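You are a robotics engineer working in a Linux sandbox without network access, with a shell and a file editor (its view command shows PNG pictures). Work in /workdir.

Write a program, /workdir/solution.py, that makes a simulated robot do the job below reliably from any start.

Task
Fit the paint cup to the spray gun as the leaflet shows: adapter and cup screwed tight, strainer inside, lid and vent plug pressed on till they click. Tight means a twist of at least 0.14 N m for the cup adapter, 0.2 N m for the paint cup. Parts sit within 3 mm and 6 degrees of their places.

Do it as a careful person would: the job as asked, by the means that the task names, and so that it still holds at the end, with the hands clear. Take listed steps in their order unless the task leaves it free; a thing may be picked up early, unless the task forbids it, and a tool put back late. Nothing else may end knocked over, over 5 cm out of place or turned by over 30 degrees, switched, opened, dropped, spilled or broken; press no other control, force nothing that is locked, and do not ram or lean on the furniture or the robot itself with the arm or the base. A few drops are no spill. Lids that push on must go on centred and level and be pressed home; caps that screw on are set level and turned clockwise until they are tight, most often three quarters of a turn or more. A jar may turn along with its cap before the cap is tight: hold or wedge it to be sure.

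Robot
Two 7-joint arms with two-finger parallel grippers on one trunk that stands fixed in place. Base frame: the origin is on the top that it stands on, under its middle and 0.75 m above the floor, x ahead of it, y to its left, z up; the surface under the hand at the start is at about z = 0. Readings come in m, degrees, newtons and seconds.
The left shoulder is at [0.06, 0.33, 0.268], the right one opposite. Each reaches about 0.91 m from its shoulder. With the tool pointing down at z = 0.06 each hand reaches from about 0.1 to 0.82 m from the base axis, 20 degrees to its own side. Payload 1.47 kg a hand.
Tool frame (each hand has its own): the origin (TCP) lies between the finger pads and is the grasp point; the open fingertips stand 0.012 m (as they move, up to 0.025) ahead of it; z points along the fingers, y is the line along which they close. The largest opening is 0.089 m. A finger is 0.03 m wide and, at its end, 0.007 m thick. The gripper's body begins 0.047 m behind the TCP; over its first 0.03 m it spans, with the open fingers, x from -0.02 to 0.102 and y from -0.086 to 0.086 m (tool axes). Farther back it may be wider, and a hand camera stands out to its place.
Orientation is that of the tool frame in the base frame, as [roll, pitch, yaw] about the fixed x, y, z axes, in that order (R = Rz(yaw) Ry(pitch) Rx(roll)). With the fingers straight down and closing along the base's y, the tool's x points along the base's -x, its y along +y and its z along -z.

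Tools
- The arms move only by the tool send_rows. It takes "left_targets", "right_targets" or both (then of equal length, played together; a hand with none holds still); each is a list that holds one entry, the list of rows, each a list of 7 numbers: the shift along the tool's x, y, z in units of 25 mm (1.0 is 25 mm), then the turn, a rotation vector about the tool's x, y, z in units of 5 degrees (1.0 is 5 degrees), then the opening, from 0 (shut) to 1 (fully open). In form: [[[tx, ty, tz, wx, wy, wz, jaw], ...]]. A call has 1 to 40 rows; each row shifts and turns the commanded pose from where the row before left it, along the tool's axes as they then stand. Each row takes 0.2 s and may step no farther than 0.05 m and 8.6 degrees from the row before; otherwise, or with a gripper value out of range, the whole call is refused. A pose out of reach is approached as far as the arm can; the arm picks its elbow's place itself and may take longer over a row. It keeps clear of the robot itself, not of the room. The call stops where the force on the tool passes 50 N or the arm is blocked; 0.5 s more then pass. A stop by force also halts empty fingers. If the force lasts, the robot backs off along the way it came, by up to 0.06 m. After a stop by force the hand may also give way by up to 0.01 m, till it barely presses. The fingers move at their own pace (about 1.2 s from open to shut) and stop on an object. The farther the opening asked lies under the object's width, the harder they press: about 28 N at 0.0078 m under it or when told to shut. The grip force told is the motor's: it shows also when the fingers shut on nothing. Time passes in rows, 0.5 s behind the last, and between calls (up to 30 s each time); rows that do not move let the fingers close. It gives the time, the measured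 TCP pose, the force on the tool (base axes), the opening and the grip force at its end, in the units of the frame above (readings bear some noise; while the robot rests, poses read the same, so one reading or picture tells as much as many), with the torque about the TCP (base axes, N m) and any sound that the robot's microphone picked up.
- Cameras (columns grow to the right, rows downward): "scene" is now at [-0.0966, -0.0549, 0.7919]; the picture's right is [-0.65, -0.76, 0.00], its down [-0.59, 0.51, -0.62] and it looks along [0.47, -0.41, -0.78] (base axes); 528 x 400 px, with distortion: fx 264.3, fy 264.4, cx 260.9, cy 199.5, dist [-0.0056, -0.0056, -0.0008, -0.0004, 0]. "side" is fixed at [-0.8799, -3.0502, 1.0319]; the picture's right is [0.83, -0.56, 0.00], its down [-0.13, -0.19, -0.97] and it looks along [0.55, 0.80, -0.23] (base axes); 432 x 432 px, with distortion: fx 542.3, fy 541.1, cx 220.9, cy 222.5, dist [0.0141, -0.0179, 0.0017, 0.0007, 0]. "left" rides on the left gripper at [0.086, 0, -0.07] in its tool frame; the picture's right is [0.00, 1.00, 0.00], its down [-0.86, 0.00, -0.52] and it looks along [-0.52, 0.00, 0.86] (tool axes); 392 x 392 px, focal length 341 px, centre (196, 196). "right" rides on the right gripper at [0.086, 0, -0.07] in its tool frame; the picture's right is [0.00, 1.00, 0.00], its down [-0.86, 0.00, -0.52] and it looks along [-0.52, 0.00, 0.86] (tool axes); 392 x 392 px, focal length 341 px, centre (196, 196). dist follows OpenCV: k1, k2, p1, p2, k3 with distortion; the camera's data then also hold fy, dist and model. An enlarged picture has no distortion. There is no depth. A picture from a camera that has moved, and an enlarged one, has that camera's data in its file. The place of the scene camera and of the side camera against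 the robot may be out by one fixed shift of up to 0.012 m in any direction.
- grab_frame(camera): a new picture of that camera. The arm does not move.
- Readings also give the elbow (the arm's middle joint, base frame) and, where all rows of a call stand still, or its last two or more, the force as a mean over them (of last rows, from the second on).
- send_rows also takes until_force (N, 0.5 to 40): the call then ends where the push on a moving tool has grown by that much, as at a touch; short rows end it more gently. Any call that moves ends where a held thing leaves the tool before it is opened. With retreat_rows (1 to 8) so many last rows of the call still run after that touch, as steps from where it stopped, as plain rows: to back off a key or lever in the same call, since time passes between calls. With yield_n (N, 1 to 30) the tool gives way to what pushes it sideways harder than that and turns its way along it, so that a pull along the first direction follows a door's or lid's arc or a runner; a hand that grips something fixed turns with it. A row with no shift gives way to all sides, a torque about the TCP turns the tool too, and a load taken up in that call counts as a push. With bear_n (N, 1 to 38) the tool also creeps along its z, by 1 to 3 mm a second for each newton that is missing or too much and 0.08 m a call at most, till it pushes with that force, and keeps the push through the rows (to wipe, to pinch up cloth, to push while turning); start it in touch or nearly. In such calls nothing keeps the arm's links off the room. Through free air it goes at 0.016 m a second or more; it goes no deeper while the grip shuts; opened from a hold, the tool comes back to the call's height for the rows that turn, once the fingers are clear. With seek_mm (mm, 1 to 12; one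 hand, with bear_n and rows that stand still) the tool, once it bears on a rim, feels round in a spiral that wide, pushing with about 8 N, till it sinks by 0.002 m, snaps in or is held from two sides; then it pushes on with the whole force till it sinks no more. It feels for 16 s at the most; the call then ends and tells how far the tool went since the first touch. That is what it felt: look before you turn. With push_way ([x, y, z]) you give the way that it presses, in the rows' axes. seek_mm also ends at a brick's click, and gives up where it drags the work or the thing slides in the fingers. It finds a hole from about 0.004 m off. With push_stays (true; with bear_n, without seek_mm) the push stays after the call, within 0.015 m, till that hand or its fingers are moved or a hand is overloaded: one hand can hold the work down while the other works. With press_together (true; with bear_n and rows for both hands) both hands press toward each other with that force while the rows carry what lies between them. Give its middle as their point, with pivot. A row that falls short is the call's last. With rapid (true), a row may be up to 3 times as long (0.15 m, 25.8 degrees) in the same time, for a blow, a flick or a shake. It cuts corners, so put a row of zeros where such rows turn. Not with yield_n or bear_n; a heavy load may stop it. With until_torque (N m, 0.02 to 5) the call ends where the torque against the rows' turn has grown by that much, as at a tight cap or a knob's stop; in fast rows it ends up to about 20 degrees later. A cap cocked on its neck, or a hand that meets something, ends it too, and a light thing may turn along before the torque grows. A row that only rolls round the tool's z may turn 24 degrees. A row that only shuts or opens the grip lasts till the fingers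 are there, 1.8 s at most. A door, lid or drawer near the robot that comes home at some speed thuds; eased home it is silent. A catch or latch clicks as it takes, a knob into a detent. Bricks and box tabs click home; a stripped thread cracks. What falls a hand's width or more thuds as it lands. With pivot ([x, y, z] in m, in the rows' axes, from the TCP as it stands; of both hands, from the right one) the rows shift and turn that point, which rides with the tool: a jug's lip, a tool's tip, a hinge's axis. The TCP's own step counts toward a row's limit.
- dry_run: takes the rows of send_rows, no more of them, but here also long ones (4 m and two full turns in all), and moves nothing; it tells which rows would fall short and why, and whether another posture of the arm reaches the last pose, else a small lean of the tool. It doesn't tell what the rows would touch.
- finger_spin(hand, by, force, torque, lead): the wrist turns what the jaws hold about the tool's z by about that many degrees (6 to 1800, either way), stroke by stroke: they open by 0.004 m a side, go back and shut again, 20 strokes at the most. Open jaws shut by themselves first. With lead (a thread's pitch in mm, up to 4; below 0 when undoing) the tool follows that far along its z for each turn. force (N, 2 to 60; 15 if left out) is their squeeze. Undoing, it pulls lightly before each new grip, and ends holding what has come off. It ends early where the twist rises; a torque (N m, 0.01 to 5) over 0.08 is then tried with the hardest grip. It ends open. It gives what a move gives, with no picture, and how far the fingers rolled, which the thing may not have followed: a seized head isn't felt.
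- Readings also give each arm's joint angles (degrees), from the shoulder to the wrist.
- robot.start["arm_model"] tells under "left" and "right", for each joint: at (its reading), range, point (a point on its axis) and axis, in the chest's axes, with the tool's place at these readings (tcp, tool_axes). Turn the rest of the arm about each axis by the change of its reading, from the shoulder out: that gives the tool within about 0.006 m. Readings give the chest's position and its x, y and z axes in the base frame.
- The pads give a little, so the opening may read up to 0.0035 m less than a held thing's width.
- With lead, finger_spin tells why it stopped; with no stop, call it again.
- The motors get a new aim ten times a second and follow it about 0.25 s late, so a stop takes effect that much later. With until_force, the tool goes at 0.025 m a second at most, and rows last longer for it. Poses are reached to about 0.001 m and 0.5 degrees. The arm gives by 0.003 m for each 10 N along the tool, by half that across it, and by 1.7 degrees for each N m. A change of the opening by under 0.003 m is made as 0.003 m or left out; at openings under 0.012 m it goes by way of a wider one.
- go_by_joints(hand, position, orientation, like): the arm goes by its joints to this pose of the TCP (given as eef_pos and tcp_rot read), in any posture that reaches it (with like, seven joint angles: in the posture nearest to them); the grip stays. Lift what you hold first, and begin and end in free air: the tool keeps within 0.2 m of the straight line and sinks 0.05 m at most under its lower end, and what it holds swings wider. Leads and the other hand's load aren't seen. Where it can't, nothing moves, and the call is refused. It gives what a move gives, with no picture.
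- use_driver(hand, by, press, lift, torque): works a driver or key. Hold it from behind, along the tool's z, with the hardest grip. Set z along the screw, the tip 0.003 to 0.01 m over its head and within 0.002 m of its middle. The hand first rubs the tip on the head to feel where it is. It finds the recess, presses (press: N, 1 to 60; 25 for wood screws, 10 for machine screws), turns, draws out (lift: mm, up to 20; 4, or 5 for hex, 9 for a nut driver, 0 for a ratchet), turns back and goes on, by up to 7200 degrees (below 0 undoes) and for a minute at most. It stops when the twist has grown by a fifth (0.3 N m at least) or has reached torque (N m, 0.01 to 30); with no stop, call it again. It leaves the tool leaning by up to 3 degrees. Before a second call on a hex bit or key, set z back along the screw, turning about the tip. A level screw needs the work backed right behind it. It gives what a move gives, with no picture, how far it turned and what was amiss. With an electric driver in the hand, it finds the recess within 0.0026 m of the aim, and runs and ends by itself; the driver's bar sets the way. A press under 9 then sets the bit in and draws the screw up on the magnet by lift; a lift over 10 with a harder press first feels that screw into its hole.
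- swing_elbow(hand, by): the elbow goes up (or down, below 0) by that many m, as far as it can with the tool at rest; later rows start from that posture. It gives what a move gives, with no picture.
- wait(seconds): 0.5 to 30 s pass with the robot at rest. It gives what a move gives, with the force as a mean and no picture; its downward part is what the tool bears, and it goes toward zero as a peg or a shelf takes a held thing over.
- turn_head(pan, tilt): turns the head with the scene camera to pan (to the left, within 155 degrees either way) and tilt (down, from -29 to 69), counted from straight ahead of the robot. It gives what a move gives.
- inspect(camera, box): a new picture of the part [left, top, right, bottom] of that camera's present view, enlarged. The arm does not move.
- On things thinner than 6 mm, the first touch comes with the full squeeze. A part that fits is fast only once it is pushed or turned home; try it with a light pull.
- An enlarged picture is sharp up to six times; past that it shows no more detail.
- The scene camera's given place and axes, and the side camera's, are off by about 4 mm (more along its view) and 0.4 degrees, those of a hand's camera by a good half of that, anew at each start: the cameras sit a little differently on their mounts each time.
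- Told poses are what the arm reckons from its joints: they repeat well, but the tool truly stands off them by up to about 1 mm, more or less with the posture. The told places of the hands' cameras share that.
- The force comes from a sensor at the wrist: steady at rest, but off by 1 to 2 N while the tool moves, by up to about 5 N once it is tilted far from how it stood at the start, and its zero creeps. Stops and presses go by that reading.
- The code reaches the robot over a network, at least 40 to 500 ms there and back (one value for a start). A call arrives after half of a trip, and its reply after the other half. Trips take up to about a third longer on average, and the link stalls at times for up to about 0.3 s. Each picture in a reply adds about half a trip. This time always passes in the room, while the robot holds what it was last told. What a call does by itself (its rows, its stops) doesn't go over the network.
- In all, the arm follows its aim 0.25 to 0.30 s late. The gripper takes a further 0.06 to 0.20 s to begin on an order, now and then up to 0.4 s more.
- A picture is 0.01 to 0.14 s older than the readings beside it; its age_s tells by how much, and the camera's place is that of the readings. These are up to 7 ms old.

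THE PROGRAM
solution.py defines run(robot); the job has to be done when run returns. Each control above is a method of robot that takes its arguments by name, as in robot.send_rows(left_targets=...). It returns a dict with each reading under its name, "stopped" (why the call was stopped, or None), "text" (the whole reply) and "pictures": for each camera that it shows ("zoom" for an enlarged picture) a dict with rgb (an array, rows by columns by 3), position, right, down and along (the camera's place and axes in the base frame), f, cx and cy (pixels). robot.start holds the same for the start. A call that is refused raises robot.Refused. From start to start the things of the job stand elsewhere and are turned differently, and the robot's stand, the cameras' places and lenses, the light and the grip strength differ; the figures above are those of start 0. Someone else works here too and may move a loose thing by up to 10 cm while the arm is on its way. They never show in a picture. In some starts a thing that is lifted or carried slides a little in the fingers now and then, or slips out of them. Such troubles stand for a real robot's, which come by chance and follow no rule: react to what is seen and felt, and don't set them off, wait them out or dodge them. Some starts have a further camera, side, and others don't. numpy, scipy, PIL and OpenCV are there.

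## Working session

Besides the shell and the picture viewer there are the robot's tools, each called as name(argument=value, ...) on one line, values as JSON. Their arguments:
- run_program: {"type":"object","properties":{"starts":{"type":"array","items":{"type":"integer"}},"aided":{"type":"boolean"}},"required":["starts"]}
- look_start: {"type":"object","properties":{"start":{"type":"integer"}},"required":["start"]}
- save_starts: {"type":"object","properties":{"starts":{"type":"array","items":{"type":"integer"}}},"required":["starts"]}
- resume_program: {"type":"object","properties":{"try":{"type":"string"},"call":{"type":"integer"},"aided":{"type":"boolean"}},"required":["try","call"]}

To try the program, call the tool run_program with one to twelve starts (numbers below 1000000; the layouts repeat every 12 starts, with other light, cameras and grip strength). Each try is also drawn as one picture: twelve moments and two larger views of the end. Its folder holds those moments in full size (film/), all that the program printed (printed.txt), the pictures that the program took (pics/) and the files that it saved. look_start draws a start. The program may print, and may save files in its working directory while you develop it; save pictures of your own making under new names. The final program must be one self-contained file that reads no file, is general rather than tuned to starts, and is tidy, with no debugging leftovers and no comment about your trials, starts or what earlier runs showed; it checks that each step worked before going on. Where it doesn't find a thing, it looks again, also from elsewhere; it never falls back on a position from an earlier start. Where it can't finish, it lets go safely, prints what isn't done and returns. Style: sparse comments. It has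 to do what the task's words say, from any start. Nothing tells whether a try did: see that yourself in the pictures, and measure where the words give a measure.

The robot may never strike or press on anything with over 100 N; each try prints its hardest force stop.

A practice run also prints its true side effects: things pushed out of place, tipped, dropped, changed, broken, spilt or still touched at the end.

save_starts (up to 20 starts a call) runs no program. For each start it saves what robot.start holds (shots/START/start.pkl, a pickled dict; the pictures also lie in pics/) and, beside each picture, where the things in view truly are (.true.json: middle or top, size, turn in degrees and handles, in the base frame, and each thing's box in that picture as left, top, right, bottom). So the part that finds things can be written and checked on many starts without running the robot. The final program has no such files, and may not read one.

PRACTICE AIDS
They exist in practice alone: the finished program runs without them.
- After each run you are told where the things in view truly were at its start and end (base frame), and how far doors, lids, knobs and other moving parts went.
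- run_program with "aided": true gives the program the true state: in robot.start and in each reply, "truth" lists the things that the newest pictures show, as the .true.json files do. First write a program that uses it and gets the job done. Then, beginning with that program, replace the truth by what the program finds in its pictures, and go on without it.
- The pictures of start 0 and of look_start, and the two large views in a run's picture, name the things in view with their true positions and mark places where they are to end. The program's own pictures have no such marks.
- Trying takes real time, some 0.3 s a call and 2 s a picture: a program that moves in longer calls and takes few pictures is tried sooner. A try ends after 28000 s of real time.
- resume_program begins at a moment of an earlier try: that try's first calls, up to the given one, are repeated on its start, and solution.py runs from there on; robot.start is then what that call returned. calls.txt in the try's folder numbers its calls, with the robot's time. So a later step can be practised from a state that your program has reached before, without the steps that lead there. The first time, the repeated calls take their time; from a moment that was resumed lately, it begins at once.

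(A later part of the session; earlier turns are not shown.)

```bash
cd /workdir && cat src/i_job.py; cat dev/hooks.py dev/build.py dev/ed.py dev/show.py
```

```text
# ---------------------------------------------------------------- the job

MOUNTING_LEANS = {0: 0, 15: 0.3, 30: 0.4, 45: 0.4, 60: 0.4, 75: 0.7, 90: 0.9,
                  -15: 0.5, -30: 1.2, -45: 1.6, -60: 2.0, -90: 2.5}
ANY_LEANS = {lean: 0 for lean in range(-165, 181, 15)}
THREAD = 1.5
TRIES = 6


class Job(Cell):
    """Takes the parts one by one and fits them."""

    def __init__(self, robot):
        super().__init__(robot)
        self.missed, self.clicks = [], 0

    def holder(self):
        return next((arm for arm in self.arms if arm.part), None)

    @contextlib.contextmanager
    def visiting(self, visit):
        """Whatever happens close to things, the hand leaves them the way it came."""
        arm = visit.arm
        try:
            yield visit.way
        finally:
            out = max((arm.T[:3, 3] - visit.T[:3, 3]) @ visit.way, 0)
            for length, step in ((0.02, 0.006), (visit.length, 0.02)):
                if length > out + 3 * MM:
                    shift = backed(visit.T, visit.way, length) - backed(visit.T, visit.way, out)
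                    arm.reach(shifted(arm.T, shift[:3, 3]), within=3 * MM, step=step)
                    out = length

    # ---- looking

    def sight(self, arm, part, P, spread, blocks, axes=np.eye(3)):
        view = arm.look(apply(P, part.shape.middle), 1.15 * max(part.shape.height, part.width) + 0.02).hide(blocks)
        return best_fit(part.shape, [view], P, spread, axes)

    def stack(self):
        """What the next part goes onto, as one shape in the gun's frame."""
        shown = self.fitted[-2:] if self.fitted[-1:] == [STRAINER] else self.fitted[-1:]
        if not shown:
            return INLET
        return Turned([(z + part.seat / MM, r, key) for part in shown for z, r, key in part.profile],
                      shown[0].shape.spacing / MM)

    def sight_stack(self, arm):
        """Looks where the top of the gun's stack truly stands, and tells how far that is from where it was."""
        shape, before = self.stack(), self.gun
        blocks = placed(GUN_BLOCKS[:6], self.gun) + arm.load()
        view = arm.look(apply(self.gun, (shape.height - 0.008) * Z), 2.2 * shape.radius + 0.02).hide(blocks)
        fit = best_fit(shape, [view], self.gun, [3, 3, 0.3, 0.2, 0.2, 0.01])
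        if fit.share < 0.4:
            raise Trouble("the gun is not where it was")
        self.set_gun(pose(apply(fit.T, shape.height * Z), self.gun[:3, :3]))
        return apart(before, self.gun)[0]

    def sight_load(self, arm):
        """Looks how the part sits between the fingers, and tells how far that is from how it sat."""
        part, P = arm.part, arm.T @ arm.hold
        fit = self.sight(arm, part, P, [1.5, 0.3, 1.5, 0.3, 3, 0.3], self.things(), arm.T[:3, :3])
        if fit.length < part.width:
            return 0.0
        if fit.share < 0.55:
            view = arm.look(apply(P, part.shape.middle), max(part.shape.height, part.width) + 0.05)
            found = slid_fit(part.shape, view.hide(self.things()), P, arm.T[:3, :3])
            if found.share > fit.share + 0.04:
                fit = self.sight(arm, part, found.T, [3, 0.3, 3, 0.3, 4, 0.3], self.things(), arm.T[:3, :3])
        if fit.share < 0.35:
            raise Trouble(f"the {part.name} is not in the hand as it should be")
        arm.hold = inverse(arm.T) @ fit.T
        return apart(P, fit.T)[0]

    # ---- taking and laying down

    def plan(self, part, goals, leans=None):
        """A way to take the part to one of the goals, at one of the leans or else anyhow; or None."""
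        def penalty(arm, lean, spin):
            return 0.5 * self.is_parked(arm) + 0.7 * sum(
                miss[:2] == (part, arm) and abs(miss[2] - lean) < 20 and abs(miss[3] - spin) < 20
                for miss in self.missed)

        P, blocks = self.places[part], self.things(part) + self.beyond() + self.stands()
        obstacles = {arm: self.obstacles(arm, part) for arm in self.arms}
        if leans is None:
            return plan_rescue(part, P, goals, blocks, obstacles, penalty)
        return plan_grasp(part, P, goals, blocks, obstacles, leans, self.is_seated(P), penalty)

    def plan_relay(self, part):
        """A way to move the part to where it can be taken better, or None. The lid is turned over via the cup."""
        on_cup = spun(self.on_gun(LID.entry + LID.grip[1]) @ pose(axes=DOWN))
        grasp = part is LID and self.places[part][2, 2] < -0.5 and self.plan(part, on_cup, ANY_LEANS)
        goals = self.rests(part, [0 if self.places[part][2, 2] > -0.5 else 180] if part is LID else [90])
        return grasp or self.plan(part, goals, ANY_LEANS) or self.plan(part, goals)

    def pick(self, part, grasp):
        arm, T, P = grasp.pick.arm, grasp.pick.T, self.places[part]
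        self.ready(arm)
        arm.jaws(grasp.gape)
        self.missed.append((part, arm, *grasp.lean))
        self.travel(arm, grasp.pick.q)
        del self.places[part]
        with self.visiting(grasp.pick) as way:
            arm.reach(backed(T, way, 0.045), until_force=8)
            fit = self.sight(arm, part, P, [3, 3, 1, 2, 2, 5], self.things())
            if fit.length > part.width:
                if fit.share < 0.42 or apart(fit.T, P)[0] > 8 * MM:
                    raise Trouble(f"the {part.name} is not where it was")
                T, P = fit.T @ inverse(P) @ T, fit.T
            for length in (0.03, 0.015):
                arm.reach(backed(T, way, length), within=0.7 * MM, until_force=6)
            arm.reach(T, within=MM, short=2.5 * MM, step=0.004, until_force=4)
            hold = inverse(arm.T) @ P
            arm.jaws(0)
            if not part.width - 4 * MM < arm.opening < grasp.gape - 3 * MM:
                arm.jaws(grasp.gape)
                raise Trouble(f"the fingers did not close on the {part.name}")
            arm.part, arm.hold = part, grasp.hold
            if not arm.is_askew():
                axes = turn(Y, np.degrees(np.arctan2(hold[0, 2], hold[2, 2])))
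                arm.hold = pose((apply(hold, part.grip.mean() * Z) - part.grip.mean() * axes[:, 2]) * [1, 0, 1], axes)
        if not arm.is_askew():
            self.sight_load(arm)
        return arm

    def rests(self, part, tilts, slack=0.03):
        """Poses at these tilts on or beside the board, where a hand has most room to take the part again."""
        def away(blocks, points):
            return np.min([block.distance(points) for block in blocks], 0)

        points = apply(self.board, grid(np.zeros(3), 0.23)[::4, ::4].reshape(-1, 3) * [1, 0.65, 0])
        board, near = BOARD_BLOCKS[0].moved(self.board), self.things(part) + self.beyond() + self.stands()
        low = [block for block in near if block.T[2, 3] > BOARD_TOP]
        tall = [block for block in low if block.T[2, 3] > 0.04] + [block.grown(0.03) for block in self.stands()]
        edge = (np.abs(apply(inverse(self.board), points)) - board.half)[:, :2].max(1)
        spare = np.minimum(away(low, points + 5 * MM * Z), np.maximum(edge, 0.01 - edge))
        cramped = np.maximum(np.hypot(part.shape.height / 2 + 0.02, part.width / 2 + 0.02) - spare, 0)
        free = np.min([away(tall, points + height * Z) for height in (0.1, 0.25)], 0).clip(0, 0.13) - 6 * cramped
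        poses, best = [], free.max()
        while free.max() > best - slack and len(poses) < 2000 * slack:
            spot = points[free.argmax()]
            free[np.linalg.norm(points - spot, axis=1) < 0.07] = -9
            yaws = sorted(range(0, 360, 30), key=lambda yaw: -away(tall, spot + 0.09 * heading(yaw) + 0.1 * Z))
            for tilt, yaw, spin in itertools.product(tilts, yaws[:12 if part is LID else 8], (0, 180)):
                axes = turn(Z, yaw) @ turn(Y, tilt) @ turn(Z, spin)
                poses.append(lowered(part, pose(spot + 0.07 * Z - axes @ part.shape.middle, axes), self.supports()))
        return np.array(poses)

    def lay(self, arm, goals=None):
        """Lays the held part down at one of the goals, or else as flat as the hold allows. Tells where."""
        part, blocks, gape = arm.part, self.obstacles(arm), round(arm.opening + 0.01, 3)
        tilts = ([0], [15, 30], [45, 60, 90, 180]) if part is LID else ([90], [60, 75, 105], [0, 30, 120, 150])
        for goals in itertools.chain([] if goals is None else [goals], (self.rests(part, some, slack) for some in tilts for slack in (0.03, 0.15))):
            put = plan_put(arm, part, arm.hold, goals, blocks, gape)
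            if put:
                break
        else:
            raise Trouble(f"there is no place to lay the {part.name} down")
        self.travel(arm, put.q)
        with self.visiting(put):
            arm.reach(backed(put.T, Z, 0.025), until_force=6)
            arm.move(shifted(arm.T, -0.031 * Z), step=0.002, until_force=3)
            arm.part, P = None, arm.T @ arm.hold
            self.places[part] = P
            arm.jaws(gape)
        return apply(P, part.grip.mean() * Z)

    def fetch(self, part):
        """Takes the part so that it can be mounted, laying it down in between if need be."""
        for count in range(4):
            direct = self.plan(part, spun(self.on_gun(part.rest)), MOUNTING_LEANS)
            grasp = None if direct and (direct.cost < 6.5 or count) else self.plan_relay(part)
            if direct and (not grasp or direct.cost < grasp.cost + 2.5):
                return self.pick(part, direct)
            if not grasp:
                break
            spot = self.lay(self.pick(part, grasp), grasp.goals)
            P = self.examine(part, spot) if spot[2] < 0.1 else self.places[part]
            if P is None:
                raise Trouble(f"the {part.name} has rolled away")
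            self.places[part] = P
        raise Trouble(f"the {part.name} cannot be taken where it lies")

    # ---- mounting

    def bring(self, arm):
        """Carries the held part to above its place, and sights that place on the way."""
        part, shape = arm.part, self.stack()
        ring = np.array([shape.r[shape.z == shape.height].max() * heading(a) for a in range(0, 360, 30)])
        for _ in range(5):
            blocks, lift = self.obstacles(arm), part.entry - part.rest + 0.02
            put = plan_put(arm, part, arm.hold, spun(self.on_gun(part.rest)), blocks, part.width + 0.01, lift + 0.03)
            if not put:
                self.lay(arm)
                raise Trouble(f"the {part.name} cannot be brought to its place as it was held")
            self.travel(arm, put.q)
            if self.sight_load(arm) > 4 * MM:
                continue
            points = apply(self.on_gun(shape.height), ring)
            vantage = plan_vantage(arm, shifted(put.T, lift * Z), put.q, points, blocks)
            if vantage is None:
                self.face(arm, points, 0.27, SLANTS[1:], self.fitted[-1] if self.fitted else None)
            else:
                self.travel(arm, vantage)
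            moved = self.sight_stack(arm)
            if vantage is None:
                self.travel(arm, put.q)
            if max(moved, self.sight_load(arm)) < 4 * MM:
                return put
        raise Trouble(f"the gun and the {part.name} do not stay where they are")

    def aim(self, arm, T, height):
        """The tool pose nearest to T that holds the part upright at this height on the gun."""
        P = T @ arm.hold
        return pose(apply(self.gun, height * Z), swing(P[:3, 2], Z) @ P[:3, :3]) @ inverse(arm.hold)

    def insert(self, arm):
        """Lowers the held part into its place and lets go of it there."""
        part, put = arm.part, self.bring(arm)

        def height():
            return (inverse(self.gun) @ arm.T @ arm.hold)[2, 3]

        with self.visiting(put):
            arm.reach(self.aim(arm, put.T, part.entry + 0.012), within=3 * MM, until_force=8)
            for attempt in range(4):
                for _ in range(3):
                    arm.reach(self.aim(arm, put.T, part.entry + 0.006), within=0.5 * MM)
                    if self.sight_load(arm) < 0.8 * MM:
                        break
                arm.reach(self.aim(arm, put.T, part.entry + 0.004), within=0.5 * MM)
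                reply = arm.move(self.aim(arm, put.T, part.rest - 0.008), step=0.002, until_force=3)
                if part.rest + 1.5 * MM < height() < part.entry - MM:
                    reply = arm.move(self.aim(arm, put.T, part.rest - 0.008), step=0.002, until_force=5)
                if attempt and height() > part.inside:
                    arm.send([np.zeros(6)] * 3, bear_n=6, seek_mm=2 + attempt, push_way=(-arm.T[2, :3]).tolist())
                if not reply["stopped"] or height() < part.rest - 0.005:
                    raise Trouble("the gun is not where it was")
                if height() < part.inside:
                    break
                arm.move(shifted(arm.T, (part.entry + 0.006 - height()) * Z), step=0.005)
            else:
                raise Trouble(f"the {part.name} does not go in")
            arm.part = None
            self.set_on_gun(part, part.rest)
            arm.jaws(part.width + 0.01)

    def check_on_gun(self, arm, part, height):
        """Makes sure that the part stands upright on the gun at about this height, and notes where."""
        P = self.on_gun(height)
        fit = self.sight(arm, part, P, [2, 2, 0.5, 2, 2, 0.01], self.things(part))
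        if fit.share < 0.4 or angle(fit.T[:3, 2], Z) > 6 or apart(fit.T, P)[0] > 4 * MM:
            raise Trouble(f"the {part.name} does not sit right")
        self.set_gun(shifted(self.gun, apply(fit.T, part.shape.middle) - apply(P, part.shape.middle)))

    def screw(self, arm, part):
        """Turns the part between the fingers until it is tight."""
        rolled, due = 0, (self.heights[part] - part.seat) / MM / THREAD * 360
        while rolled < due + 720:
            reply = arm.call("finger_spin", hand=arm.side, by=max(due + 120 - rolled, 240), force=15,
                             torque=1.45 * part.twist, lead=THREAD)
            arm.gape, rolled = arm.opening, rolled + max(abs(reply["fingers rolled"]), 60)
            if "torque asked" not in (reply["stopped"] or ""):
                continue
            if rolled > due - 600:
                return
            arm.call("finger_spin", hand=arm.side, by=-rolled - 90, force=30, lead=-THREAD)
            arm.jaws(part.width + 0.012)
            raise Trouble(f"the {part.name} jammed before it was down")
        raise Trouble(f"the {part.name} does not get tight")

    def press(self, arm, part, T):
        """Feels for the part's top, and presses it until it clicks if it is one that does."""
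        arm.reach(shifted(T, 0.008 * Z), until_force=6)
        touched = arm.move(shifted(T, -0.008 * Z), step=0.002, until_force=3)["stopped"]
        if not touched or apart(arm.T, T)[0] > (4.5 if part.click else 3) * MM:
            raise Trouble(f"the top of the {part.name} is not where it should be")
        for force in (14, 22, 30, 38) if part.click else ():
            drift = (T[:3, 3] - arm.T[:3, 3]) @ arm.T[:3, :3] * [1, 1, 0] / 0.025
            arm.send([[*drift, 0, 0, 0]] + [np.zeros(6)] * 7, bear_n=force)
            if self.has_clicked():
                return
        if part.click:
            arm.send([[0, 0, 0.04, 0, 0, 0]] * 3, bear_n=38)
            if not self.has_clicked():
                raise Trouble(f"the {part.name} did not click")

    def has_clicked(self):
        return sum(arm.clicks for arm in self.arms) > self.clicks

    def fasten(self, part):
        """Screws or presses home the part that rests loose on the gun."""
        if part.twist:
            gape, reach = part.width + 0.012, part.grip[1] - min(0.7 * np.ptp(part.grip), 0.03)
            hold = pose((tip_of(part.width) + reach) * Z, DOWN)
        else:
            gape, hold = 0.0, pose((tip_of(0) + part.shape.height) * Z, DOWN)
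        for arm in sorted(self.arms, key=self.is_parked):
            visit = plan_put(arm, part, hold, spun(self.places[part]), self.obstacles(arm, part), gape, 0.07)
            if visit:
                break
        else:
            raise Trouble(f"the {part.name} cannot be reached from above")
        self.ready(arm)
        self.travel(arm, visit.q)
        arm.jaws(max(gape, 0.04))
        self.check_on_gun(arm, part, self.heights[part])
        arm.jaws(gape)
        with self.visiting(visit):
            T = pose(self.places[part][:3, 3], (visit.T @ hold)[:3, :3]) @ inverse(hold)
            if part.twist:
                arm.reach(shifted(T, 0.04 * Z), within=0.7 * MM, until_force=6)
                arm.reach(T, step=0.005, until_force=6)
                self.screw(arm, part)
            else:
                self.press(arm, part, T)
        arm.jaws(max(gape, 0.04))
        self.check_on_gun(arm, part, part.seat)
        self.set_on_gun(part, part.seat)
        self.fitted.append(part)

    # ---- the whole job

    def take_stock(self, part, may_be_on_gun):
        """Looks afresh where the gun and the loose parts are."""
        views = self.survey()
        if not self.holder():
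            self.heights.pop(part, None)
            self.places.pop(part, None)
            if not (may_be_on_gun and self.find_on_gun(part)):
                self.locate(part, views)
        for later in PARTS[PARTS.index(part) + 1:]:
            if later not in self.places or colouring(later, self.places[later], views) < 0.15:
                with contextlib.suppress(Trouble):
                    self.locate(later, views)

    def mount(self, part):
        """Fits one part, starting afresh from what is seen whenever a step fails."""
        self.clicks, was_held, failures = sum(arm.clicks for arm in self.arms), False, 0
        while part not in self.fitted:
            try:
                if self.holder() and (failures % 2 == 0 or self.holder().is_askew()):
                    self.lay(self.holder())
                if failures or part not in self.places:
                    self.take_stock(part, was_held)
                if part not in self.heights:
                    arm = self.holder() or self.fetch(part)
                    was_held = True
                    self.insert(arm)
                self.fasten(part)
            except Trouble as trouble:
                failures += 1
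                if failures == TRIES:
                    raise
                print(f"Looking again: {trouble}.")

    def withdraw(self):
        """Lays down whatever is still held, and takes the hands clear."""
        if self.holder():
            with contextlib.suppress(Trouble):
                self.lay(self.holder())
        for arm in self.arms:
            if not self.is_parked(arm):
                with contextlib.suppress(Trouble):
                    self.travel(arm)


def run(robot):
    job = Job(robot)
    try:
        job.find_work_area()
        for part in PARTS:
            job.mount(part)
        print("The adapter, strainer, cup, lid and vent plug are fitted.")
    except Trouble as trouble:
        left = ", ".join(part.name for part in PARTS if part not in job.fitted)
        print(f"Stopped, as {trouble}. Not fitted: {left}.")
    if job.middle is not None:
        job.withdraw()
# ---- dev hooks
import time, pickle, traceback, os
np.set_printoptions(precision=2,suppress=True,linewidth=200)
LOG=open('log.txt','w'); T0=time.time(); NCALL=[0]; NPIC=[0]; TRUTH={}
def note(*a):
    print(f'[{NCALL[0]} {time.time()-T0:.0f}s]',*a,file=LOG); LOG.flush()
def pp(T): return f"{T[:3,3]*1000} z{T[:3,2]}"
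class Spy:
    def __init__(s,r): s._r=r; s.start=r.start; s.Refused=r.Refused; s.full=open('full.txt','w')
    def __getattr__(s,name):
        def f(**kw):
            short={k:(v if not k.endswith('targets') else (len(v[0]),np.sum(v[0],0)[:6]*[25,25,25,5,5,5],round(v[0][0][6],3))) for k,v in kw.items()}
            try: r=getattr(s._r,name)(**kw)
            except s._r.Refused as e:
                note('REFUSED',name,e,np.round(kw.get('like',0))); raise
            NCALL[0]+=1
            print(f'--- {NCALL[0]} {name} {short}\n'+r['text'],file=s.full); s.full.flush()
            for t in r.get('truth') or []: TRUTH[t['name']]=t
            if r.get('stopped') and not(kw.get('until_force') in(3,5) and 'as much as' in r['stopped']): note(name,'stopped:',r['stopped'][:110])
            for k in r:
                if 'sound' in k or 'heard' in k: note(name,k,r[k])
            if name=='go_by_joints':
                e=np.array(r[kw['hand']+'_joint angles'])-kw['like']
                if np.abs(e).max()>6: note('joint miss',e)
            return r
        return f
def draw(fit,i,gamma=0.75):
    v=fit.views[i]; im=(255*(v.rgb[:,:,::-1]/255.)**gamma).astype('u1').copy()
    o=fit.outline(i)
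    for (u,w),k in zip(o[4],o[2]):
        cv2.circle(im,(int(round(u*16)),int(round(w*16))),10,(0,255,0) if k else (255,0,255),-1,cv2.LINE_AA,4)
    return im
def show(tag,fit,T=None):
    os.makedirs('fits',exist_ok=True); NPIC[0]+=1
    cv2.imwrite(f'fits/{NPIC[0]:02d}_{tag}.jpg',np.hstack([draw(fit,i) for i in range(len(fit.views))]))
    note('fit',NPIC[0],tag,f'share {fit.share:.2f}',np.array(fit.shares),pp(fit.T),'moved',fit.moved[:3]*1000,np.degrees(fit.moved[3:6]))
def wrap(owner,name,after):
    g=owner if isinstance(owner,dict) else None
    f=g[name] if g is not None else getattr(owner,name)
    def w(*a,**k):
        t=time.process_time()
        try: r=f(*a,**k)
        except Trouble as e:
            note(name,'TROUBLE',e); raise
        after(r,a,time.process_time()-t); return r
    if g is not None: g[name]=w
    else: setattr(owner,name,w)
G=globals()
def _id(r,a,t):
    show('id_'+a[0].name[-4:].strip(),r); note('   colour',colouring(a[0],r.T,a[1]),'spot',a[2]*1000,'centre',apply(r.T,a[0].shape.middle)*1000,'tilt',round(angle(r.T[:3,2],Z),1),f'{t:.1f}s')
    os.makedirs('data',exist_ok=True); pickle.dump((a[0].name,[(dict(rgb=v.rgb,f=v.f,cx=v.centre[0]+.5,cy=v.centre[1]+.5),v.T,v.white,v.front[::4,::4]) for v in a[1]],a[2],[(b.T,b.half) for b in a[3]]),open(f'data/id{NPIC[0]:02d}.pkl','wb'))
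wrap(G,'identify',_id)
wrap(G,'find_board',lambda r,a,t:note('board',None if r is None else pp(r),f'{t:.1f}s'))
wrap(G,'find_gun',lambda r,a,t:note('gun',None if r is None else (r[:3,3]*1000,r[:3,0]),f'{t:.1f}s'))
wrap(G,'plan_grasp',lambda r,a,t:note('grasp',None if r is None else f'{r.cost:.2f} {r.pick.arm.side} {r.lean} hold {r.hold[:3,3]*1000} gape {r.gape*1000:.0f} pick {r.pick.cost:.2f} {pp(r.pick.T)} {np.degrees(r.pick.q).round()}',f'{t:.1f}s'))
wrap(Chain,'route',lambda r,a,t:t>2 and note('route',len(r),f'{t:.1f}s'))
wrap(Arm,'calibrate',lambda r,a,t:note('calibrated',a[0].side,(inverse(CAMERA)@a[0].mount)[:3,3]*1000))
wrap(Arm,'follow',lambda r,a,t:0)
wrap(Arm,'reach',lambda r,a,t:0)
wrap(Cell,'face',lambda r,a,t:0)
_balance=View.balance
def _b(s,w): s.white=np.array(w); _balance(s,w)
View.balance=_b
_run=run
def run(robot):
    try: _run(Spy(robot))
    except Exception:
        note(traceback.format_exc()); print('CRASH',traceback.format_exc()[-200:])
    note('end')
import sys,inspect
def _bf(r,a,t):
    fr=[f.function for f in inspect.stack(0)[2:6]]; tag=[f for f in fr if f not in('sight','w')][0]
    show(tag,r); nm=[p.name for p in PARTS if p.shape is a[0]]
    if nm and nm[0] in TRUTH: note('    centre',apply(r.T,a[0].middle)*1000,'tilt',round(angle(r.T[:3,2],Z),1),'truth',np.array(TRUTH[nm[0]]['centre'])*1000,TRUTH[nm[0]]['tilt'])
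    os.makedirs('data',exist_ok=True)
    pickle.dump(dict(tag=tag,name=nm[0] if nm else None,profile=list(zip(a[0].z/MM,a[0].r/MM,a[0].colours)),views=[(dict(rgb=v.rgb,f=v.f,cx=v.centre[0]+.5,cy=v.centre[1]+.5),v.T,v.white,v.front[::4,::4].astype('f2')) for v in a[1]],T=a[2],spread=a[3],axes=a[4] if len(a)>4 else np.eye(3),fit=r.T,truth=dict(TRUTH)),open(f'data/f{NPIC[0]:02d}.pkl','wb'))
wrap(G,'best_fit',_bf)
wrap(G,'plan_vantage',lambda r,a,t:note('vantage',None if r is None else (a[0].chain.forward(r)[0][0][:3,3]-a[1][:3,3])*1000))
for _n in ('pick','lay','insert','fasten','bring','screw','press','sight_load','sight_stack','check_on_gun','locate','survey','fetch'):
    wrap(Job,_n,lambda r,a,t,_n=_n:_n in('pick','lay','insert','fasten') and note('== done',_n,*[x.name for x in a if isinstance(x,Part)]))
JOB=[None]; _init=Job.__init__
def _i(s,r): _init(s,r); JOB[0]=s
Job.__init__=_i
_call=Arm.call
def _c(s,name,**k):
    r=_call(s,name,**k); j=JOB[0]
    if name=='finger_spin': note('spin',k['by'],'rolled',r.get('fingers rolled'),'strokes',r.get('strokes'),s.T[:3,3]*1000,s.torque)
    elif j and j.gun is not None and (k.get('until_force') in(3,5) or 'bear_n' in k):
        w=(inverse(j.gun)@s.T@s.hold)[:3,3] if s.part else apply(inverse(j.gun)@s.T,tip_of(s.opening)*Z)
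        note('touch',{a:b for a,b in k.items() if a in('bear_n','seek_mm')},'load' if s.part else 'tip',w*1000,'F',s.force,'M',s.torque)
        if 'seek_mm' in k: tail(r)
    return r
Arm.call=_c
for _n in ('mount','take_stock'):
    wrap(Job,_n,lambda r,a,t:save(a[0],f's{NCALL[0]}.pkl'))
wrap(G,'plan_put',lambda r,a,t:t>1.5 and note('put',r and round(r.cost,2),f'{t:.1f}s'))
def state(a,tag=''): note(tag,'T',a.T[:3,3]*1000,'F',a.force,'M',a.torque,'open',round(a.opening*1000,1))
def tail(r): note('   text:',' | '.join(l for l in r['text'].split('\n') if not l.startswith(('left_','right_','chest','head pan','left joints','right joints'))))
def save(job,name='state.pkl'):
    pickle.dump(dict(middle=job.middle,board=job.board,gun=job.gun,places={p.name:P for p,P in job.places.items()},fitted=[p.name for p in job.fitted],heights={p.name:h for p,h in job.heights.items()},arms={a.side:(a.mount,a.white,a.calibrated,a.gape,a.part and a.part.name,a.hold) for a in job.arms}),open(name,'wb')); note('saved',name)
def restore(robot,name):
    d=pickle.load(open(name,'rb')); job=Job(robot); N={p.name:p for p in PARTS}; N[None]=None
    job.middle,job.board,job.gun=d['middle'],d['board'],d['gun']; job.places={N[k]:v for k,v in d['places'].items()}; job.fitted=[N[k] for k in d['fitted']]; job.heights={N[k]:v for k,v in d.get('heights',{}).items()}
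    for a in job.arms:
        a.mount,a.white,a.calibrated,a.gape,p,a.hold=d['arms'][a.side]; a.part=N[p]; a.settled=False
    return job
def truth(*names): note('truth',[(n,TRUTH[n]['centre'],TRUTH[n]['yaw'],TRUTH[n]['tilt']) for n in names if n in TRUTH])
wrap(G,'slid_fit',lambda r,a,t:(show('slid',r),note(f'   {t:.1f}s')))
wrap(G,'plan_rescue',lambda r,a,t:note('rescue',r and (round(r.cost,2),r.pick.arm.side,r.lean,r.gape,pp(r.pick.T)),f'{t:.1f}s'))
import glob,sys
src=''.join(open(f).read() for f in sorted(glob.glob('/workdir/src/[a-z]_*.py'))).rstrip()+'\n'
for extra in sys.argv[1:]: src+='\n\n'+open(f'/workdir/dev/{extra}.py').read()
open('/workdir/solution.py','w').write(src); compile(src,'solution.py','exec'); print(len(src.splitlines()),'lines')
def edit(f,*pairs):
    f='/workdir/src/'+[n for n in __import__('os').listdir('/workdir/src') if n.startswith(f+'_')][0]
    s=open(f).read()
    for p in pairs:
        if len(p)==3:
            assert s.count(p[0])==1,(f,p[0],s.count(p[0])); i=s.index(p[0]); j=s.index(p[1],i) if p[1] else len(s); s=s[:i]+p[2]+s[j:]
        else:
            assert s.count(p[0])==1,(f,p[0],s.count(p[0])); s=s.replace(*p)
    open(f,'w').write(s)
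import sys,glob,re
pat=sys.argv[2] if len(sys.argv)>2 else '.'
for d in sorted(glob.glob(f'/workdir/runs/{sys.argv[1]}*')):
    print('=====',d.split('/')[-1])
    for l in open(d+'/log.txt'):
        if re.search(pat,l): print(re.sub(r'\s+',' ',l.replace('[ ','['))[:230])
```

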